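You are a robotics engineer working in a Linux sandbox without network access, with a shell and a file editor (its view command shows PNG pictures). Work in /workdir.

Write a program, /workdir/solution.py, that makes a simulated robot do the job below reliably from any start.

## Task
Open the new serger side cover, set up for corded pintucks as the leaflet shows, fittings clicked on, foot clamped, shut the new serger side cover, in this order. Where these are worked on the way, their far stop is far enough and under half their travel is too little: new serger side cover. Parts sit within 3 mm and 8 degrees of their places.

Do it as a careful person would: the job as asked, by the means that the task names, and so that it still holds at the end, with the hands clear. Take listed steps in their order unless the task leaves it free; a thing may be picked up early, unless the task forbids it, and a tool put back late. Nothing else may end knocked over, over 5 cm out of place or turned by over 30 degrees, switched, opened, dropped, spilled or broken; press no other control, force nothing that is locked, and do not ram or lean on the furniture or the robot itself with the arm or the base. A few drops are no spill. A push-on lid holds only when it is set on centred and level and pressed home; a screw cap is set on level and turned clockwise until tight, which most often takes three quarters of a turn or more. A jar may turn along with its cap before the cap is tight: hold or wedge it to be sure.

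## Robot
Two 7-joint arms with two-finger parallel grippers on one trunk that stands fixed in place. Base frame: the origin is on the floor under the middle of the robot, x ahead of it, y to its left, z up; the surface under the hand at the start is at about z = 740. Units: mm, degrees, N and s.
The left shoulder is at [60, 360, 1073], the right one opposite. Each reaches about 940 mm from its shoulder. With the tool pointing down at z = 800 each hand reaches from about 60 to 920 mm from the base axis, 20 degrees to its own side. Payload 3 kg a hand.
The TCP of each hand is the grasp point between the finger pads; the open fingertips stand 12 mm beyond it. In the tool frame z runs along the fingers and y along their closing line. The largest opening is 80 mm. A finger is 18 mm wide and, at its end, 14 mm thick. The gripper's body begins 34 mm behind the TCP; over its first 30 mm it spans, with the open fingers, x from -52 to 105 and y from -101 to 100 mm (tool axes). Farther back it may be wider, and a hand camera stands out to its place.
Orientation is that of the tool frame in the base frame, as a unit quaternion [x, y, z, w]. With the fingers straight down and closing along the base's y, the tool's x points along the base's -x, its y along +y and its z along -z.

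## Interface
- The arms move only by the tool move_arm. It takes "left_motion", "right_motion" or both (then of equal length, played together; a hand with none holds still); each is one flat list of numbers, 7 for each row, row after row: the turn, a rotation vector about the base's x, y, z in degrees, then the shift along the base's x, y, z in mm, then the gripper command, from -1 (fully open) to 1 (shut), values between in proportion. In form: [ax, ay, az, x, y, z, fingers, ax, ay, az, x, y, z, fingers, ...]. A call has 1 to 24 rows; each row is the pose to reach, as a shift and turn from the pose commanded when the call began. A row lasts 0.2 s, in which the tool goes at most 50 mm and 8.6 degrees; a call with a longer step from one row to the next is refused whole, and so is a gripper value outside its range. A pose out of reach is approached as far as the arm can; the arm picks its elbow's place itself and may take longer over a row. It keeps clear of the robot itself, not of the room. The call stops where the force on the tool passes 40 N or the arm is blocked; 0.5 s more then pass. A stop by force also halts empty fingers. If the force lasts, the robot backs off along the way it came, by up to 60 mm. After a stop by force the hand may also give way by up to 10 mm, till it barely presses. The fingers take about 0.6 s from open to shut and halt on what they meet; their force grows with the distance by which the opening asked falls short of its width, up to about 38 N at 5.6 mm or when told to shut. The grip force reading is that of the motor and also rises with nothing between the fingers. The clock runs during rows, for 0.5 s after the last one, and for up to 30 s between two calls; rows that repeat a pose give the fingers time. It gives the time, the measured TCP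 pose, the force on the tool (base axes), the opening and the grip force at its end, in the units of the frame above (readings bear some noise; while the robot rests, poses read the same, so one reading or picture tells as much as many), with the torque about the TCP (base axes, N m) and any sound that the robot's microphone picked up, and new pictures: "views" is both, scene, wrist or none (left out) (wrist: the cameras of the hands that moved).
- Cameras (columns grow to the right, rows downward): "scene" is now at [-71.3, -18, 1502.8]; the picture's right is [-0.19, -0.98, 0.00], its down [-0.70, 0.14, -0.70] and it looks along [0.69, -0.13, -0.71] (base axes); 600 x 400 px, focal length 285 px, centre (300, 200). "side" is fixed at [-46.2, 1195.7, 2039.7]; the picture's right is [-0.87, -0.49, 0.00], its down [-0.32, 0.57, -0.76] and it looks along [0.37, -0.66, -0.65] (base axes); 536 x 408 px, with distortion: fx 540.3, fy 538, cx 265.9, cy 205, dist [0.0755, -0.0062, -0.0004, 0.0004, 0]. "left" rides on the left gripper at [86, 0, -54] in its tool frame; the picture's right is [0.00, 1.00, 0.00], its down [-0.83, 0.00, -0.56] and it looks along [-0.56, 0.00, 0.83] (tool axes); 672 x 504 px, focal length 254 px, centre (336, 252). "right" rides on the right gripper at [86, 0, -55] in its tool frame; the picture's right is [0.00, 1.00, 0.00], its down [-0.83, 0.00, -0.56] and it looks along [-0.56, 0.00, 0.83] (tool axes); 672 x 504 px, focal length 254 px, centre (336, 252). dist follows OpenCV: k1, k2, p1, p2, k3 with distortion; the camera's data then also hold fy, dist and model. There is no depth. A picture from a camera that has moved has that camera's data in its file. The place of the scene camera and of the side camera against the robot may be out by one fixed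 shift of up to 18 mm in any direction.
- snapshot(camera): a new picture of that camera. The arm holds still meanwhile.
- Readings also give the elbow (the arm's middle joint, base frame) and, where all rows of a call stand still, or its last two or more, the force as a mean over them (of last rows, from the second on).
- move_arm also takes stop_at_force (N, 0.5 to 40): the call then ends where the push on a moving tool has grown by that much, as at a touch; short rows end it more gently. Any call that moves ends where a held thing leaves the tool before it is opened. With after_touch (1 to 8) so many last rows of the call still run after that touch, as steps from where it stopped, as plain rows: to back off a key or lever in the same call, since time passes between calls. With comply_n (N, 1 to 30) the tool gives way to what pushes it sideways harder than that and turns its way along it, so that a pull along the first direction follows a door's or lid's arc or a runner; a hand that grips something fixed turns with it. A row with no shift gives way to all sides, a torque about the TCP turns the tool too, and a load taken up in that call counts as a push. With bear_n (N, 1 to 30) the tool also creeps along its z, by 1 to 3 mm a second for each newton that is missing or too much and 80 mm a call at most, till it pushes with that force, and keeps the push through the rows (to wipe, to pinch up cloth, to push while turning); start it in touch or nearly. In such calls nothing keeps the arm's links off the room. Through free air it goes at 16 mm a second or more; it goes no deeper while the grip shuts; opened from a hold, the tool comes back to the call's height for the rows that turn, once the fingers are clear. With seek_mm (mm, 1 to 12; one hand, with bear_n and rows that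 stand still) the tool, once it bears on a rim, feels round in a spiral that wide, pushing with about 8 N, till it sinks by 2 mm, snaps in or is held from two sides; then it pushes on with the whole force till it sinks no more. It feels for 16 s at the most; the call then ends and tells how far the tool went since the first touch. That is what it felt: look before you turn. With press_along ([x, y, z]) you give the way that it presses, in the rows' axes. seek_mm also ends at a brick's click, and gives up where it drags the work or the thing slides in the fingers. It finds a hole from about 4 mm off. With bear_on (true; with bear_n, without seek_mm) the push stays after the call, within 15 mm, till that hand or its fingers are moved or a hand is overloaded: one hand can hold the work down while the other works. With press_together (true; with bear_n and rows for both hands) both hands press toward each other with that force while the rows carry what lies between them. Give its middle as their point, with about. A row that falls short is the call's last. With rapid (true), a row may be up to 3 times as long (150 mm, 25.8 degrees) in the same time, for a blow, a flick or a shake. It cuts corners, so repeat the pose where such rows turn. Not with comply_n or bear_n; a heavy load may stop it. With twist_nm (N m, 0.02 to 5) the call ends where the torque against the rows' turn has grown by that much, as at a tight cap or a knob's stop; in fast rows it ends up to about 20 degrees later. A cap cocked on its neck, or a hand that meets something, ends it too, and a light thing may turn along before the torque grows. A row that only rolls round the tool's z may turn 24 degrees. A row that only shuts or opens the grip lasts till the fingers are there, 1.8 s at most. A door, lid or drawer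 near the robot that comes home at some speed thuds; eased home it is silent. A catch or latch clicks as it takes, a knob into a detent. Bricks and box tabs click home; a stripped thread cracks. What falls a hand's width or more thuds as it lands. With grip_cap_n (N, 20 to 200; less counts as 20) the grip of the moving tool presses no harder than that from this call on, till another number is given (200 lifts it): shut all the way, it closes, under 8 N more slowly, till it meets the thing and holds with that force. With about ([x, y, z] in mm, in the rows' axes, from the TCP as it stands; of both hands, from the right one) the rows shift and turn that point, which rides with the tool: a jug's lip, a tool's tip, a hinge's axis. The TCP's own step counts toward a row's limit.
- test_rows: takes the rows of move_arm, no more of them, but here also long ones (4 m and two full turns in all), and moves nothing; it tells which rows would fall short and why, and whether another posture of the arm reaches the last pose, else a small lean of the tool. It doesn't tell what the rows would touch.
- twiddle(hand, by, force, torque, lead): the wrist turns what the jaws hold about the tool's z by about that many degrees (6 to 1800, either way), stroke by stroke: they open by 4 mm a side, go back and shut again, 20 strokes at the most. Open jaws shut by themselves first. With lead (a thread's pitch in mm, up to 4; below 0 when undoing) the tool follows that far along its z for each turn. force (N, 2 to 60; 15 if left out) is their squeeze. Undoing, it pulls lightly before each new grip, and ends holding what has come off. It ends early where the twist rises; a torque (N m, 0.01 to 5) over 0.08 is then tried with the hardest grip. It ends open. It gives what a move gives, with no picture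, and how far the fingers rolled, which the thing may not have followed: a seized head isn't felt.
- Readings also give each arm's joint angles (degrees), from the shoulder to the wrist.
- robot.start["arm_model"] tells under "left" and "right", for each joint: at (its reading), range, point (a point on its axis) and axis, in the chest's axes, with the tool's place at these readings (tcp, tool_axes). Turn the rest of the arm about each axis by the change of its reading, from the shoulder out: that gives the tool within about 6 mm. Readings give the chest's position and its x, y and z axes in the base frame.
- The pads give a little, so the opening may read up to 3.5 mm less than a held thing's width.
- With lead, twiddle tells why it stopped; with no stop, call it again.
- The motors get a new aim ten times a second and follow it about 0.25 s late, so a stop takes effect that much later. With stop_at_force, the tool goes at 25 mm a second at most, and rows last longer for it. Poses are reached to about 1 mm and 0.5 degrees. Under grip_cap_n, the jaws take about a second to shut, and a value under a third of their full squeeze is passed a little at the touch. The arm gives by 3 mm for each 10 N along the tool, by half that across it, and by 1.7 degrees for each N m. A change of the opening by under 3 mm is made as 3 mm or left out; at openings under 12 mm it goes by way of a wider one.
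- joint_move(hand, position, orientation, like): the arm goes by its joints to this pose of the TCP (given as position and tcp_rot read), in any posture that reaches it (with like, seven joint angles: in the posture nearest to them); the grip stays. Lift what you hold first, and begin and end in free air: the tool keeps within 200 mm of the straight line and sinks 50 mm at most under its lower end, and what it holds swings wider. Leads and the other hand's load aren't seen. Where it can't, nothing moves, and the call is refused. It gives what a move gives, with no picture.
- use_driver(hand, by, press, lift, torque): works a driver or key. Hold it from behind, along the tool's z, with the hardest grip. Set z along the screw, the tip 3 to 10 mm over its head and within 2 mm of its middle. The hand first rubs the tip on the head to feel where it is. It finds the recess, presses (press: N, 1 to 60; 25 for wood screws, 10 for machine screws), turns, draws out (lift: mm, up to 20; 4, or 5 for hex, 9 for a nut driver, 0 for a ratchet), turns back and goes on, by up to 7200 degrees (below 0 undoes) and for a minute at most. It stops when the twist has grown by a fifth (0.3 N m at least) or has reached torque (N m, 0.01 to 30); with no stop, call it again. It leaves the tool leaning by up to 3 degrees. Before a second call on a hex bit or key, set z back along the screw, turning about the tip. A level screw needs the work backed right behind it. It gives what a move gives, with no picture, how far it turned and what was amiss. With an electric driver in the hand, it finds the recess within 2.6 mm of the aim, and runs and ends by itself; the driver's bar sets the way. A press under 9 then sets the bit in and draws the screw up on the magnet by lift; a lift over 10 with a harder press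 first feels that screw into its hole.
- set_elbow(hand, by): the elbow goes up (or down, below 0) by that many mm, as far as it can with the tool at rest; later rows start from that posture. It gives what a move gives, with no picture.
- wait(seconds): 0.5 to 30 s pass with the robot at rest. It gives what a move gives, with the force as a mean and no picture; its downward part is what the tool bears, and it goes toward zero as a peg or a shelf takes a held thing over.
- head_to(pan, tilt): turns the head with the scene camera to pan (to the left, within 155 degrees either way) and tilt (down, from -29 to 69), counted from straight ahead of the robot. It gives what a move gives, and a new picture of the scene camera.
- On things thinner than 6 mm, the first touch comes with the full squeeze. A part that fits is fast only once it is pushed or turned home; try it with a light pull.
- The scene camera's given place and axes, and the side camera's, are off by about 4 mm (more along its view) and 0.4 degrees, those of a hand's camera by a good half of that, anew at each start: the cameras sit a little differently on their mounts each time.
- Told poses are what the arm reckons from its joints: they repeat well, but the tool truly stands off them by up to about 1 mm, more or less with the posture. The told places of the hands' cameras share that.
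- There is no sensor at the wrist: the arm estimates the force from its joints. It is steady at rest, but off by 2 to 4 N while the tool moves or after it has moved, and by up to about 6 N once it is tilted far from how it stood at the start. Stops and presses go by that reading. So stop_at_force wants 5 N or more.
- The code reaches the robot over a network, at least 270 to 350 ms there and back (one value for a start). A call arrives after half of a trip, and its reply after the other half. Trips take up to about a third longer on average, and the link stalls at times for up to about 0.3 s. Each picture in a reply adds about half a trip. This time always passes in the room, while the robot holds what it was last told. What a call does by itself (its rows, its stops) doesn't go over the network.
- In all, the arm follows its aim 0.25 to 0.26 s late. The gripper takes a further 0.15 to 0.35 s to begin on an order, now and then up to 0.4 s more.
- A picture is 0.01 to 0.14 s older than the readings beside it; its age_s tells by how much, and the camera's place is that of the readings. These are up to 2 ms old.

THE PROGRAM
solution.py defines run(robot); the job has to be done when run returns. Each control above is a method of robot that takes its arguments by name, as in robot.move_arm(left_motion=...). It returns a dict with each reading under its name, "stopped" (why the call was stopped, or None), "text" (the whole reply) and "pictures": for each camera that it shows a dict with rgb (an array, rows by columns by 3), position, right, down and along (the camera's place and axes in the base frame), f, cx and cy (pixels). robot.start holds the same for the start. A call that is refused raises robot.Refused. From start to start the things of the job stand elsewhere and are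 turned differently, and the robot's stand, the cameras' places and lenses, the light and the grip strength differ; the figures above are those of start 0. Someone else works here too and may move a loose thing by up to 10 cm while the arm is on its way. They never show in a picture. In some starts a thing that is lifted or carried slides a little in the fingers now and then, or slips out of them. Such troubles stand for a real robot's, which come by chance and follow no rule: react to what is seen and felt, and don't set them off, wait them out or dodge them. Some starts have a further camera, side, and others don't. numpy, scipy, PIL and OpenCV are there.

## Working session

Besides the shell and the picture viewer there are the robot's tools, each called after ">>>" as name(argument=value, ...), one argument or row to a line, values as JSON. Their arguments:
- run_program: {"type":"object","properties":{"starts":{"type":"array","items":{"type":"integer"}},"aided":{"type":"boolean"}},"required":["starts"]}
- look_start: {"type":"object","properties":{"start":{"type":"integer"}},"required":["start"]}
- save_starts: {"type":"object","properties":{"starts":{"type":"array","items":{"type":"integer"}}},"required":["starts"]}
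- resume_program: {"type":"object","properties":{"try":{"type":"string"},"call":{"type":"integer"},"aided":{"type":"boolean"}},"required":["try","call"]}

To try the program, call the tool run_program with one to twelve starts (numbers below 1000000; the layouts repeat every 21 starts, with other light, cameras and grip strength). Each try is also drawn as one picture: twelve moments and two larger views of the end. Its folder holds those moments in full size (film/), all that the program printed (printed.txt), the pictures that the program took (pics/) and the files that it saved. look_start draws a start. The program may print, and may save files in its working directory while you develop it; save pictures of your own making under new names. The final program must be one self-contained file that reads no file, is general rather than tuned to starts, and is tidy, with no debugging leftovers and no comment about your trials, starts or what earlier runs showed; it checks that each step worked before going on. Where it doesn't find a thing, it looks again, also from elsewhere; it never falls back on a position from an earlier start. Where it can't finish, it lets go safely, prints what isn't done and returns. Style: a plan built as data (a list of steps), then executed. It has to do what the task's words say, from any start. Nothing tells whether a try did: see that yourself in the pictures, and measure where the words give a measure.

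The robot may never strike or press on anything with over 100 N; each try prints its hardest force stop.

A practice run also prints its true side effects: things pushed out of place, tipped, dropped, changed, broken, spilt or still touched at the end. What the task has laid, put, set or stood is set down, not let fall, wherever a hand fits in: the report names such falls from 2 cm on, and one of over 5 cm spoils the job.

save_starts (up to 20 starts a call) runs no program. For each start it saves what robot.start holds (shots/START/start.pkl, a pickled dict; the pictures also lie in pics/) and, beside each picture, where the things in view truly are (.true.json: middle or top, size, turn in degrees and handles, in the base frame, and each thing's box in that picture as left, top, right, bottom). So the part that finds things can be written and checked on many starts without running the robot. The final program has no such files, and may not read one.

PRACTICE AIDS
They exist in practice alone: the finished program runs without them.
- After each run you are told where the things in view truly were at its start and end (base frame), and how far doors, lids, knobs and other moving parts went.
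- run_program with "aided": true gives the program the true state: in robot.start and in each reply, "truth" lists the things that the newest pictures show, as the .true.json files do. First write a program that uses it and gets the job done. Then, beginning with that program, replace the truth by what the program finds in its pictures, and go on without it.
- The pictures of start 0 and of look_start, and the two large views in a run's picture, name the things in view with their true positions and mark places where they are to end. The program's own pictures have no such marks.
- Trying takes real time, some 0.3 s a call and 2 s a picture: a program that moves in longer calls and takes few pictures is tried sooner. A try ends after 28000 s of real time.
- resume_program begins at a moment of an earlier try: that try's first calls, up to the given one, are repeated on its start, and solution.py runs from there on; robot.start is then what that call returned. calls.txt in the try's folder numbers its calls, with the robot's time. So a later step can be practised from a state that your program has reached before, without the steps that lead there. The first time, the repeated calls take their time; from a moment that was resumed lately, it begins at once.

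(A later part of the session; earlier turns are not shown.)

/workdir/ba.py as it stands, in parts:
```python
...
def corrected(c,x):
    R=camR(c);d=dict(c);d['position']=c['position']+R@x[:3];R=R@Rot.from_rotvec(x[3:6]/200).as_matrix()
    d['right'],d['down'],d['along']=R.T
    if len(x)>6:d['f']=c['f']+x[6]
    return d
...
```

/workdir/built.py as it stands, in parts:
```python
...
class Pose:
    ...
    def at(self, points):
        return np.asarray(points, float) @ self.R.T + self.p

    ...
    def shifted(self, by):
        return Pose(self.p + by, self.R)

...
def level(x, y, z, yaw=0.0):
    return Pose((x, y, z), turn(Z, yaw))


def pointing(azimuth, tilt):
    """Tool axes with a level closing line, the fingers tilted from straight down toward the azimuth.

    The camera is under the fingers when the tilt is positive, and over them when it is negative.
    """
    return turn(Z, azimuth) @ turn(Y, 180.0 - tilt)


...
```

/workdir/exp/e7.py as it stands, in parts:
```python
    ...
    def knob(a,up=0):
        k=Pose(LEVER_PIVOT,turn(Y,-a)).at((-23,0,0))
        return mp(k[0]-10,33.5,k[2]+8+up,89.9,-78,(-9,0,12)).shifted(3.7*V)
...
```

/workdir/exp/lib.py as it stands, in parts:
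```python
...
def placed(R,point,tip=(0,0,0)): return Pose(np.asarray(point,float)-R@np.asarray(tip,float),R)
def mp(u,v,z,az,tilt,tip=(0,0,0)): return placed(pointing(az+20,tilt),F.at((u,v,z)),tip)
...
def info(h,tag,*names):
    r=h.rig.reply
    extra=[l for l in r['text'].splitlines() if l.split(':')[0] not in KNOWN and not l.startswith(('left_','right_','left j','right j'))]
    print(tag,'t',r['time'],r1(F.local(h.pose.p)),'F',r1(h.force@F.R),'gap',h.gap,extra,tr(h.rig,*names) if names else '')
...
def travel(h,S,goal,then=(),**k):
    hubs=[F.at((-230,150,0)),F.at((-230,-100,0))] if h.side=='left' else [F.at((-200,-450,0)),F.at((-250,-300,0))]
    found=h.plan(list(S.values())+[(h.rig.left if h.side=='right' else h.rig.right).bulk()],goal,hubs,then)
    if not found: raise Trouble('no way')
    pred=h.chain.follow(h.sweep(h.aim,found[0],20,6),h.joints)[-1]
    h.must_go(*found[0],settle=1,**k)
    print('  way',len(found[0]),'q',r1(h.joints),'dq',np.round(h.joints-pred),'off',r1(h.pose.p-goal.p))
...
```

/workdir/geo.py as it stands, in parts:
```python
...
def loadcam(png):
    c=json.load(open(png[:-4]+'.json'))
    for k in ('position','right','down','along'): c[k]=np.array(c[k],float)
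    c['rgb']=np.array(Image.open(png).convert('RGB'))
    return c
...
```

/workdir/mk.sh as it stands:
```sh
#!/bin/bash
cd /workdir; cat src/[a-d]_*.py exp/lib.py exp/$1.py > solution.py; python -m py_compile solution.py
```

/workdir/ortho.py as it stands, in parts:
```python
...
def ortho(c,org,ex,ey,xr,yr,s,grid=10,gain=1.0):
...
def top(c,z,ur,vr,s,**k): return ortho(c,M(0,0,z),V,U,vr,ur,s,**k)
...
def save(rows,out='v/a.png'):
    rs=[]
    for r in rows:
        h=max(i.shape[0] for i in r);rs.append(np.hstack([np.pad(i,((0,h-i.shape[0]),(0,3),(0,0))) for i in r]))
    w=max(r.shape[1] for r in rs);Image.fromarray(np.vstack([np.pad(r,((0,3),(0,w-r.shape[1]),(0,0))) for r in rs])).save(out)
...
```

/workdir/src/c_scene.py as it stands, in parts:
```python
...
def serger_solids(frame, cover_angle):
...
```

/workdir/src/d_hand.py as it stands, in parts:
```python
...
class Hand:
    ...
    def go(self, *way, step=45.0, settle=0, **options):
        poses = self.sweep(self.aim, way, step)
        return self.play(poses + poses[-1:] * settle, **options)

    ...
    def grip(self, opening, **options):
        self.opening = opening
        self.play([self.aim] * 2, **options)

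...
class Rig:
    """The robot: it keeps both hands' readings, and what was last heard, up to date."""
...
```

View /workdir/v/a.png

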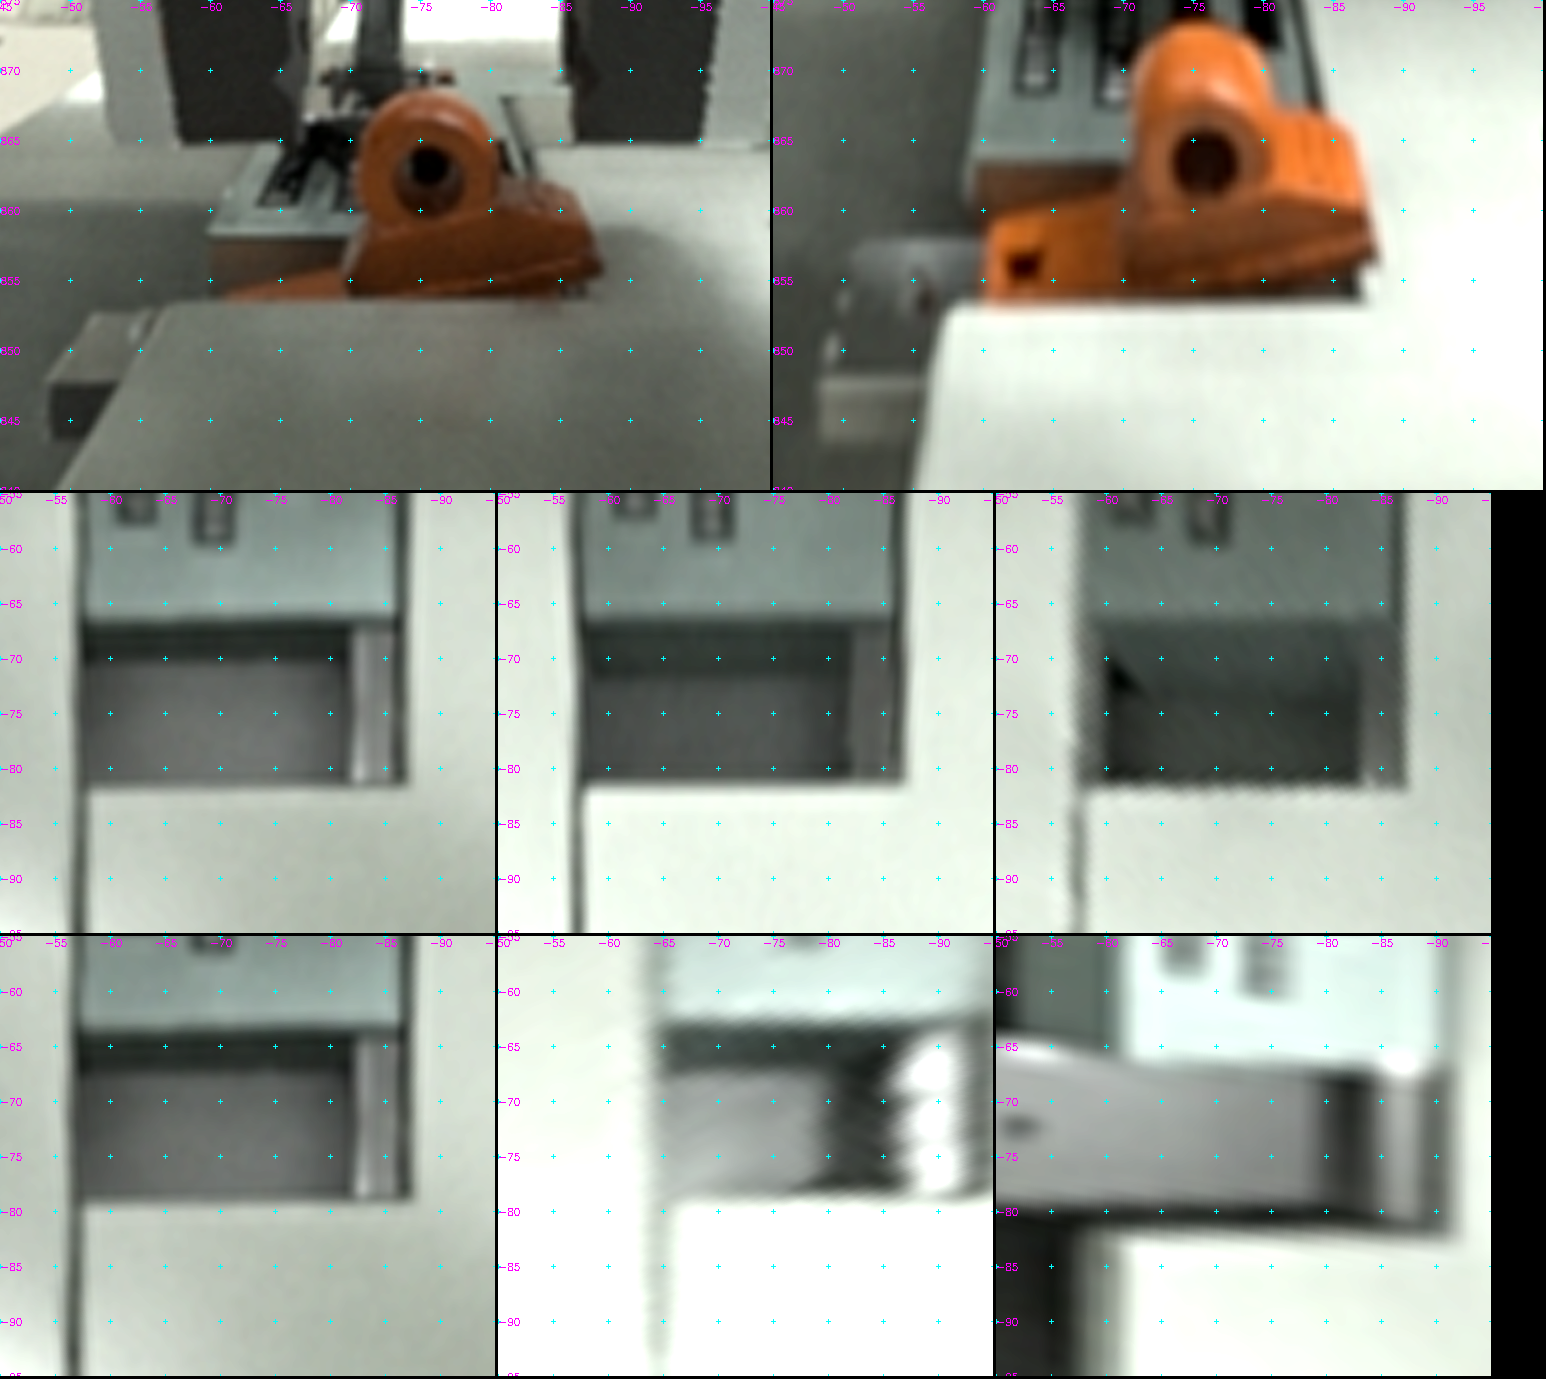

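```bash
cd /workdir && cat > exp/e10.py <<'E'


def run(robot):
    rig=Rig(robot);L=rig.left;R=rig.right
    S=serger_solids(F,55)
    R.go(R.aim.shifted(-250*V+80*Z-50*U))
    L.opening=80
    for p in (mp(-100,-30,905,-35,12),mp(-105,-60,885,0,10),mp(-110,-60,910,0,10),mp(-120,-60,900,0,-3),mp(-130,-100,900,15,0)):
        try: travel(L,S,p,views='wrist')
        except Trouble as e: print(e)
E
./mk.sh e10
```

```text
(no output)
```

>>> resume_program(
  try="011_start0",
  call=79,
)

```text
start 0: the program ran to its end; ended at 199 s after 7 calls; force stops 0; side effects: none; picture: runs/015_start0/film.png
truly, at the start (base frame, mm): new serger side cover middle [479.0, 31.0, 809.0], turned to -0.0 degrees (shut 0.0, open 55.0); corded tuck foot middle [593.0, 250.0, 764.0], turned -81.0 degrees; cone holder middle [605.0, -250.0, 762.0], turned -110.0 degrees; serger cone middle [760.0, -444.0, 796.0], turned -95.0 degrees; cone holder middle [587.0, -406.0, 762.0], turned -95.0 degrees; serger cone middle [675.0, -543.0, 796.0], turned -88.0 degrees; cone holder middle [547.0, -521.0, 762.0], turned -95.0 degrees; serger cone middle [663.0, -399.0, 796.0], turned -106.0 degrees; cord reel middle [394.0, -301.0, 758.0], turned -106.0 degrees; pintuck guide middle [605.0, 200.0, 763.0], turned -81.0 degrees; reel cap middle [512.0, -310.0, 746.0], turned -103.0 degrees; thread bar middle [830.0, -279.0, 840.0], turned -177.0 degrees; new serger stitch length dial middle [622.0, -233.0, 962.0], turned to 90.0 degrees (shut 0.0, open 180.0); new serger hem selector middle [571.0, -182.0, 964.0], slid to -0.0 (shut 0.0, open 14.0); new serger presser foot lever middle [491.0, 98.0, 912.0], turned to 0.0 degrees (shut 0.0, open 50.0); new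 serger speed slider middle [526.0, -50.0, 959.0], slid to 0.0 (shut 0.0, open 20.0)
truly, at the end (base frame, mm): new serger side cover middle [461.0, 79.0, 806.0], turned to 55.0 degrees (shut 0.0, open 55.0); corded tuck foot middle [515.0, -6.0, 859.0], turned -71.0 degrees; cone holder middle [605.0, -250.0, 762.0], turned -110.0 degrees; serger cone middle [760.0, -444.0, 796.0], turned -95.0 degrees; cone holder middle [587.0, -406.0, 762.0], turned -95.0 degrees; serger cone middle [675.0, -543.0, 796.0], turned -88.0 degrees; cone holder middle [547.0, -521.0, 762.0], turned -95.0 degrees; serger cone middle [663.0, -399.0, 796.0], turned -106.0 degrees; cord reel middle [394.0, -301.0, 758.0], turned -106.0 degrees; pintuck guide middle [420.0, 315.0, 747.0], turned -90.0 degrees; reel cap middle [512.0, -310.0, 746.0], turned -103.0 degrees; thread bar middle [830.0, -279.0, 840.0], turned -177.0 degrees; new serger seam width dial middle [475.0, -88.0, 823.0], turned to 0.0 degrees (shut 0.0, open 180.0); new serger looper cover middle [482.0, -58.0, 810.0], turned to -0.0 degrees (shut 0.0, open 80.0); new serger needle bar middle [515.0, -6.0, 891.0], slid to -0.0 (shut 0.0, open 14.0); new serger speed slider middle [526.0, -50.0, 959.0], slid to 0.0 (shut 0.0, open 20.0)
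truly, parts that move: new serger side cover turns from 0 (shut) to 55 (open) degrees: -0 at the start, -0 to 55 on the way, 55 at the end; new serger stitch length dial turns from 0 (shut) to 180 (open) degrees: 90 at the start, 90 to 90 on the way, 90 at the end; new serger hem selector slides from 0 (shut) to 14 (open) mm: -0 at the start, -0 to -0 on the way, -0 at the end; new serger presser foot lever turns from 0 (shut) to 50 (open) degrees: 0 at the start, 0 to 50 on the way, 50 at the end; new serger speed slider slides from 0 (shut) to 20 (open) mm: 0 at the start, 0 to 0 on the way, 0 at the end; new serger needle bar slides from 0 (shut) to 14 (open) mm: -0 at the start, -0 to -0 on the way, -0 at the end; new serger feed dog slides from 0 (shut) to 5 (open) mm: 0 at the start, 0 to 0 on the way, 0 at the end; new serger presser bar slides from 0 (shut) to 7 (open) mm: 4 at the start, 4 to 4 on the way, 4 at the end
  way 5 q [-64.5, -20.3, 112.5, 140.4, 29.3, 24.2, 10.0] dq [ 0. -0. -0. -0.  1.  0. -0.] off [0.0, -0.4, 0.0]
  way 1 q [-65.6, -35.8, 114.3, 130.0, 39.2, 37.4, 41.8] dq [ 0. -0. -0. -0.  0.  0. -0.] off [-0.2, -0.6, -0.5]
  way 1 q [-61.0, -34.0, 109.2, 130.4, 36.3, 39.9, 43.6] dq [-0. -0.  0. -0.  0.  0. -0.] off [0.2, -0.7, -1.0]
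  way 1 q [-70.1, -29.5, 115.4, 127.5, 41.0, 47.8, 37.6] dq [ 0. -0. -0.  0.  0. -0. -0.] off [-0.1, -0.2, -0.8]
  way 1 q [-69.8, -36.0, 116.5, 121.1, 43.1, 49.8, 55.8] dq [-0.  1.  1.  0. -1. -1.  1.] off [-0.4, -0.7, -0.6]
```

```bash
cd /workdir && python -c "
from ortho import *
fs=sorted(glob.glob('runs/015_start0/pics/*_left.png'))[-5:]
cs=[corrected(loadcam(f),np.load('cal0_left.npy')) for f in fs]
g=corrected(loadcam('runs/012_start0/pics/127_left.png'),np.load('cal0_left.npy'))
save([[top(x,850,(-55,-90),(-40,-92),10,grid=5,gain=1.3) for x in cs[:3]],[top(x,850,(-55,-90),(-40,-92),10,grid=5,gain=1.3) for x in cs[3:]]+[ortho(g,(414,315,0),(0,1,0),Z,(20,-20),(800,775),14,grid=5)],[cs[0]['rgb'][::-1,::-1],cs[3]['rgb'][::-1,::-1]]])
"
```

```text
(no output)
```

View /workdir/v/a.png

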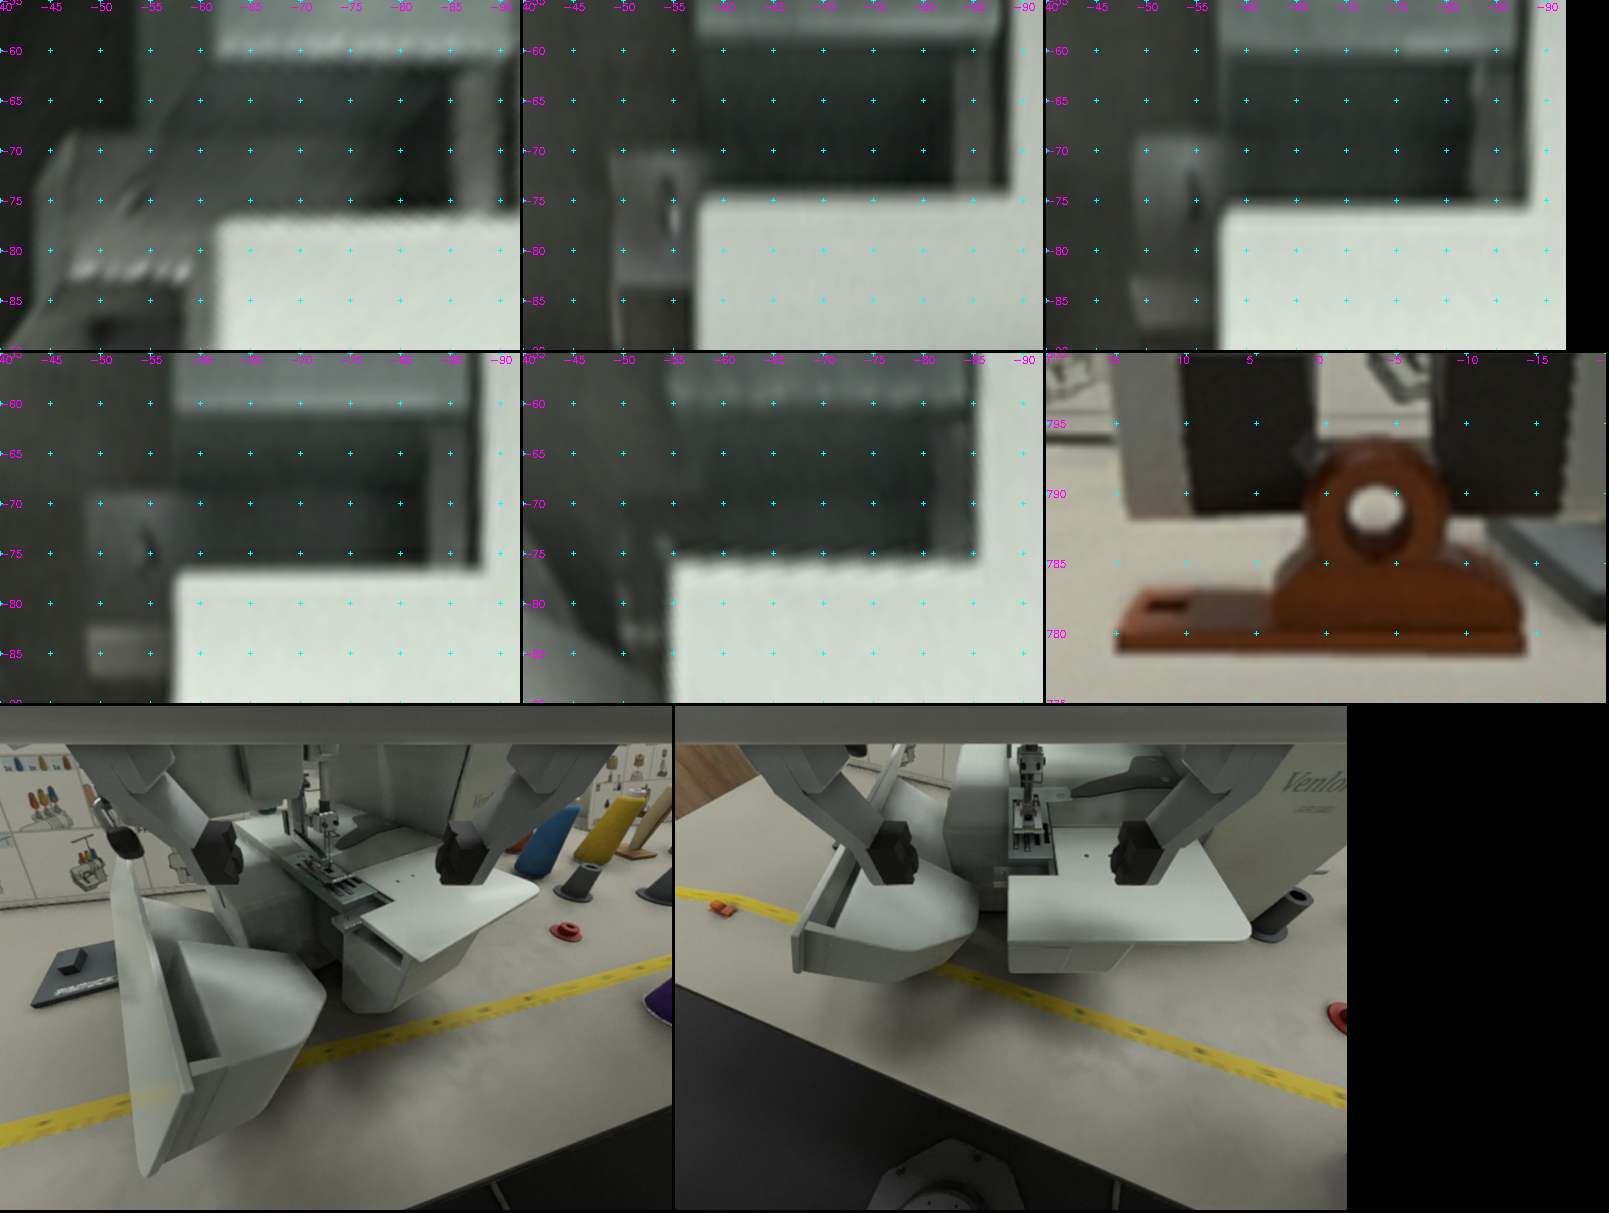

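```bash
cd /workdir
grep -n "213.2" runs/012_start0/calls.txt; cat > exp/e11.py <<'E'


def run(robot):
    rig=Rig(robot);L=rig.left;R=rig.right
    S=serger_solids(F,55)
    LOW=(9,0,12)
    guide=level(420,315,740,-90)
    g=placed(pointing(0,28),guide.at((4,-2.5,6.3)),LOW)
    L.opening=22
    L.go(g.shifted(15*Z),step=8)
    L.go(g,step=6,stop_at_force=8,settle=2,views='wrist');info(L,'at guide','guide')
    L.grip(0,views='wrist');info(L,'grip','guide')
    L.go(g.shifted(40*Z),step=10,settle=2,views='wrist');info(L,'lift','guide')
    p=mp(-74-2.5,-70.5,849+6.5,0,28,LOW)
    travel(L,S,p.shifted(25*Z),views='wrist');info(L,'over pocket','guide')
    L.go(p.shifted(9*Z),step=5,settle=1,views='wrist');info(L,'near','guide')
    for z in (5,3,1,-1,-3,-5,-7,-9):
        ok=L.go(p.shifted(z*Z),step=1,stop_at_force=25,settle=1,views='wrist');info(L,f'down {z}','guide')
        if not ok or L.force[2]>25:break
    L.grip(22,views='wrist');info(L,'open','guide')
    L.go(L.aim.shifted(25*Z),step=8,settle=1,views='wrist');info(L,'up','guide')
E
./mk.sh e11
```

```text
92:92 213.2 s move_arm
```

>>> resume_program(
  try="012_start0",
  call=91,
  aided=true,
)

```text
start 0: the program ran to its end; ended at 242 s after 16 calls; force stops 2, the hardest at 63 N; side effects: none; picture: runs/016_start0/film.png
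truly, at the start (base frame, mm): new serger side cover middle [479.0, 31.0, 809.0], turned to -0.0 degrees (shut 0.0, open 55.0); corded tuck foot middle [593.0, 250.0, 764.0], turned -81.0 degrees; cone holder middle [605.0, -250.0, 762.0], turned -110.0 degrees; serger cone middle [760.0, -444.0, 796.0], turned -95.0 degrees; cone holder middle [587.0, -406.0, 762.0], turned -95.0 degrees; serger cone middle [675.0, -543.0, 796.0], turned -88.0 degrees; cone holder middle [547.0, -521.0, 762.0], turned -95.0 degrees; serger cone middle [663.0, -399.0, 796.0], turned -106.0 degrees; cord reel middle [394.0, -301.0, 758.0], turned -106.0 degrees; pintuck guide middle [605.0, 200.0, 763.0], turned -81.0 degrees; reel cap middle [512.0, -310.0, 746.0], turned -103.0 degrees; thread bar middle [830.0, -279.0, 840.0], turned -177.0 degrees; new serger stitch length dial middle [622.0, -233.0, 962.0], turned to 90.0 degrees (shut 0.0, open 180.0); new serger hem selector middle [571.0, -182.0, 964.0], slid to -0.0 (shut 0.0, open 14.0); new serger presser foot lever middle [491.0, 98.0, 912.0], turned to 0.0 degrees (shut 0.0, open 50.0); new serger speed slider middle [526.0, -50.0, 959.0], slid to 0.0 (shut 0.0, open 20.0)
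truly, at the end (base frame, mm): new serger side cover middle [461.0, 79.0, 806.0], turned to 55.0 degrees (shut 0.0, open 55.0); corded tuck foot middle [514.0, -7.0, 859.0], turned -71.0 degrees; cone holder middle [605.0, -250.0, 762.0], turned -110.0 degrees; serger cone middle [760.0, -444.0, 796.0], turned -95.0 degrees; cone holder middle [587.0, -406.0, 762.0], turned -95.0 degrees; serger cone middle [675.0, -543.0, 796.0], turned -88.0 degrees; cone holder middle [547.0, -521.0, 762.0], turned -95.0 degrees; serger cone middle [663.0, -399.0, 796.0], turned -106.0 degrees; cord reel middle [394.0, -301.0, 758.0], turned -106.0 degrees; pintuck guide middle [420.0, 315.0, 747.0], turned -90.0 degrees; reel cap middle [512.0, -310.0, 746.0], turned -103.0 degrees; thread bar middle [830.0, -279.0, 840.0], turned -177.0 degrees; new serger needle bar middle [515.0, -6.0, 891.0], slid to -0.0 (shut 0.0, open 14.0); new serger feed dog middle [514.0, -6.0, 850.0], slid to 0.0 (shut 0.0, open 5.0); new serger presser bar middle [550.0, 7.0, 892.0], slid to 6.5 (shut 0.0, open 7.0); new serger looper cover middle [482.0, -58.0, 810.0], turned to -0.0 degrees (shut 0.0, open 80.0)
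truly, parts that move: new serger side cover turns from 0 (shut) to 55 (open) degrees: -0 at the start, -0 to 55 on the way, 55 at the end; new serger stitch length dial turns from 0 (shut) to 180 (open) degrees: 90 at the start, 90 to 90 on the way, 90 at the end; new serger hem selector slides from 0 (shut) to 14 (open) mm: -0 at the start, -0 to -0 on the way, -0 at the end; new serger presser foot lever turns from 0 (shut) to 50 (open) degrees: 0 at the start, 0 to 50 on the way, 50 at the end; new serger speed slider slides from 0 (shut) to 20 (open) mm: 0 at the start, 0 to 0 on the way, 0 at the end; new serger needle bar slides from 0 (shut) to 14 (open) mm: -0 at the start, -0 to -0 on the way, -0 at the end; new serger feed dog slides from 0 (shut) to 5 (open) mm: 0 at the start, 0 to 0 on the way, 0 at the end; new serger presser bar slides from 0 (shut) to 7 (open) mm: 4 at the start, 4 to 6.5 on the way, 6.5 at the end
tool got"] [('tuck guide', [-8.3, 263.7, 747.0], -90.0, 0)]
grip t 212.8 [-59.7, 10.1, 861.3] F [2.1, -1.3, 0.4] gap 0.0 ['stops so far: 1, the hardest at 54 N'] [('tuck guide', [-8.3, 263.7, 747.0], -90.0, 0)]
lift t 216.8 [-59.4, 18.9, 862.3] F [0.5, -5.8, 2.3] gap 0.0 ['stops so far: 2, the hardest at 63 N', 'stopped in row 5 (left hand): the force on the tool passed its limit at 63 N (the readings are from after the stop); the commanded pose is now the measured one'] [('tuck guide', [-8.3, 263.7, 747.0], -90.0, 0)]
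  way 3 q [-60.8, -46.3, 110.9, 130.5, 34.3, 27.6, 49.6] dq [ -6.  18.   7.   3. -25. -12.  15.] off [0.5, -0.2, 0.2]
over pocket t 221.6 [-73.8, -70.8, 895.5] F [1.0, -0.1, -0.5] gap 0.0 ['stops so far: 2, the hardest at 63 N'] [('tuck guide', [-8.3, 263.7, 747.0], -90.0, 0)]
near t 223.7 [-73.9, -71.1, 879.5] F [0.4, -0.0, -0.2] gap 0.0 ['stops so far: 2, the hardest at 63 N'] [('tuck guide', [-8.3, 263.7, 747.0], -90.0, 0)]
down 5 t 225.8 [-73.8, -71.2, 876.1] F [0.4, -0.7, 0.5] gap 0.0 ['stops so far: 2, the hardest at 63 N'] [('tuck guide', [-8.3, 263.7, 747.0], -90.0, 0)]
down 3 t 227.4 [-73.7, -70.9, 873.7] F [0.9, -1.0, -0.1] gap 0.0 ['stops so far: 2, the hardest at 63 N'] [('tuck guide', [-8.3, 263.7, 747.0], -90.0, 0)]
down 1 t 229.0 [-73.7, -71.2, 871.6] F [0.2, -1.2, 0.3] gap 0.0 ['stops so far: 2, the hardest at 63 N'] [('tuck guide', [-8.3, 263.7, 747.0], -90.0, 0)]
down -1 t 230.7 [-74.1, -71.4, 870.0] F [-0.0, -1.3, 0.4] gap 0.0 ['stops so far: 2, the hardest at 63 N'] [('tuck guide', [-8.3, 263.7, 747.0], -90.0, 0)]
down -3 t 232.3 [-74.3, -71.2, 868.5] F [0.2, -0.3, 2.0] gap 0.0 ['stops so far: 2, the hardest at 63 N'] [('tuck guide', [-8.3, 263.7, 747.0], -90.0, 0)]
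down -5 t 233.9 [-74.3, -71.2, 868.4] F [0.3, 1.1, 8.3] gap 0.0 ['stops so far: 2, the hardest at 63 N'] [('tuck guide', [-8.3, 263.7, 747.0], -90.0, 0)]
down -7 t 235.6 [-74.3, -71.1, 868.3] F [-0.9, 0.7, 13.2] gap 0.0 ['stops so far: 2, the hardest at 63 N'] [('tuck guide', [-8.3, 263.7, 747.0], -90.0, 0)]
down -9 t 237.3 [-74.3, -71.2, 868.3] F [-1.4, 2.1, 18.3] gap 0.0 ['stops so far: 2, the hardest at 63 N'] [('tuck guide', [-8.3, 263.7, 747.0], -90.0, 0)]
open t 239.7 [-74.8, -71.6, 869.4] F [-2.2, 1.5, 3.1] gap 21.7 ['stops so far: 2, the hardest at 63 N'] [('tuck guide', [-8.3, 263.7, 747.0], -90.0, 0)]
up t 241.7 [-74.1, -70.4, 886.3] F [0.8, 0.4, -1.4] gap 22.0 ['stops so far: 2, the hardest at 63 N'] [('tuck guide', [-8.3, 263.7, 747.0], -90.0, 0)]
```

>>> resume_program(
  try="012_start0",
  call=92,
  aided=true,
)

```text
start 0: the program ran to its end; ended at 245 s after 14 calls; force stops 0; side effects: none; picture: runs/017_start0/film.png
truly, at the start (base frame, mm): new serger side cover middle [479.0, 31.0, 809.0], turned to -0.0 degrees (shut 0.0, open 55.0); corded tuck foot middle [593.0, 250.0, 764.0], turned -81.0 degrees; cone holder middle [605.0, -250.0, 762.0], turned -110.0 degrees; serger cone middle [760.0, -444.0, 796.0], turned -95.0 degrees; cone holder middle [587.0, -406.0, 762.0], turned -95.0 degrees; serger cone middle [675.0, -543.0, 796.0], turned -88.0 degrees; cone holder middle [547.0, -521.0, 762.0], turned -95.0 degrees; serger cone middle [663.0, -399.0, 796.0], turned -106.0 degrees; cord reel middle [394.0, -301.0, 758.0], turned -106.0 degrees; pintuck guide middle [605.0, 200.0, 763.0], turned -81.0 degrees; reel cap middle [512.0, -310.0, 746.0], turned -103.0 degrees; thread bar middle [830.0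, -279.0, 840.0], turned -177.0 degrees; new serger stitch length dial middle [622.0, -233.0, 962.0], turned to 90.0 degrees (shut 0.0, open 180.0); new serger hem selector middle [571.0, -182.0, 964.0], slid to -0.0 (shut 0.0, open 14.0); new serger presser foot lever middle [491.0, 98.0, 912.0], turned to 0.0 degrees (shut 0.0, open 50.0); new serger speed slider middle [526.0, -50.0, 959.0], slid to 0.0 (shut 0.0, open 20.0)
truly, at the end (base frame, mm): new serger side cover middle [461.0, 79.0, 806.0], turned to 55.0 degrees (shut 0.0, open 55.0); corded tuck foot middle [514.0, -7.0, 859.0], turned -71.0 degrees; cone holder middle [605.0, -250.0, 762.0], turned -110.0 degrees; serger cone middle [760.0, -444.0, 796.0], turned -95.0 degrees; cone holder middle [587.0, -406.0, 762.0], turned -95.0 degrees; serger cone middle [675.0, -543.0, 796.0], turned -88.0 degrees; cone holder middle [547.0, -521.0, 762.0], turned -95.0 degrees; serger cone middle [663.0, -399.0, 796.0], turned -106.0 degrees; cord reel middle [394.0, -301.0, 758.0], turned -106.0 degrees; pintuck guide middle [473.0, -19.0, 862.0], turned -68.0 degrees; reel cap middle [512.0, -310.0, 746.0], turned -103.0 degrees; thread bar middle [830.0, -279.0, 840.0], turned -177.0 degrees; new serger needle bar middle [515.0, -6.0, 891.0], slid to -0.0 (shut 0.0, open 14.0); new serger feed dog middle [514.0, -6.0, 850.0], slid to 0.0 (shut 0.0, open 5.0); new serger presser bar middle [550.0, 7.0, 892.0], slid to 6.5 (shut 0.0, open 7.0); new serger looper cover middle [482.0, -58.0, 810.0], turned to -0.0 degrees (shut 0.0, open 80.0)
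truly, parts that move: new serger side cover turns from 0 (shut) to 55 (open) degrees: -0 at the start, -0 to 55 on the way, 55 at the end; new serger stitch length dial turns from 0 (shut) to 180 (open) degrees: 90 at the start, 90 to 90 on the way, 90 at the end; new serger hem selector slides from 0 (shut) to 14 (open) mm: -0 at the start, -0 to -0 on the way, -0 at the end; new serger presser foot lever turns from 0 (shut) to 50 (open) degrees: 0 at the start, 0 to 50 on the way, 50 at the end; new serger speed slider slides from 0 (shut) to 20 (open) mm: 0 at the start, 0 to 0 on the way, 0 at the end; new serger needle bar slides from 0 (shut) to 14 (open) mm: -0 at the start, -0 to -0 on the way, -0 at the end; new serger presser bar slides from 0 (shut) to 7 (open) mm: 6.5 at the start, 6.5 to 6.5 on the way, 6.5 at the end; new serger looper cover turns from 0 (shut) to 80 (open) degrees: -0 at the start, -0 to -0 on the way, -0 at the end
at guide t 216.9 [-9.8, 260.4, 761.2] F [1.1, -0.8, 0.0] gap 22.0 [] [('tuck guide', [-8.3, 263.7, 747.0], -90.0, 0)]
grip t 218.8 [-10.1, 260.3, 761.7] F [1.1, -1.3, 1.6] gap 9.5 [] [('tuck guide', [-8.3, 263.7, 747.0], -90.0, 0)]
lift t 221.1 [-10.2, 260.4, 801.1] F [0.5, 0.0, -0.3] gap 9.5 [] [('tuck guide', [-8.3, 263.7, 787.0], -90.0, 0)]
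  way 3 q [-53.0, -72.1, 100.5, 126.9, 66.6, 46.2, 31.0] dq [-0. -0. -0. -0.  0.  0. -0.] off [-0.2, 0.5, -0.2]
over pocket t 227.8 [-74.2, -69.9, 895.1] F [0.7, -0.5, 0.0] gap 8.7 [] [('tuck guide', [-73.3, -67.0, 877.0], -71.0, 24)]
near t 229.9 [-74.5, -71.3, 883.2] F [-0.9, -0.7, 7.5] gap 8.7 [] [('tuck guide', [-73.7, -67.9, 866.0], -72.0, 19)]
down 5 t 232.0 [-75.0, -70.7, 879.9] F [-1.5, 0.9, 9.3] gap 8.7 [] [('tuck guide', [-74.3, -66.6, 863.0], -72.0, 16)]
down 3 t 233.6 [-75.3, -70.7, 878.1] F [-2.1, -0.3, 9.5] gap 9.1 [] [('tuck guide', [-74.3, -66.6, 862.0], -71.0, 19)]
down 1 t 235.3 [-75.7, -71.4, 877.3] F [-3.7, 1.6, 13.8] gap 9.1 [] [('tuck guide', [-74.6, -67.6, 861.0], -71.0, 21)]
down -1 t 236.9 [-75.6, -71.5, 877.3] F [-4.6, 0.9, 18.3] gap 9.1 [] [('tuck guide', [-74.6, -67.6, 861.0], -71.0, 21)]
down -3 t 238.6 [-75.8, -71.2, 877.3] F [-3.2, 0.4, 22.6] gap 9.1 [] [('tuck guide', [-74.6, -67.6, 861.0], -71.0, 21)]
down -5 t 240.3 [-75.7, -71.4, 877.3] F [-5.2, 2.1, 27.4] gap 9.1 [] [('tuck guide', [-74.6, -67.6, 861.0], -71.0, 21)]
open t 242.9 [-76.0, -71.5, 877.7] F [1.4, -0.1, -0.6] gap 22.0 [] [('tuck guide', [-74.6, -67.6, 861.0], -71.0, 25)]
up t 244.9 [-74.2, -70.2, 890.1] F [1.6, -1.0, -0.4] gap 22.0 [] [('tuck guide', [-72.7, -68.2, 862.0], -68.0, 8)]
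```

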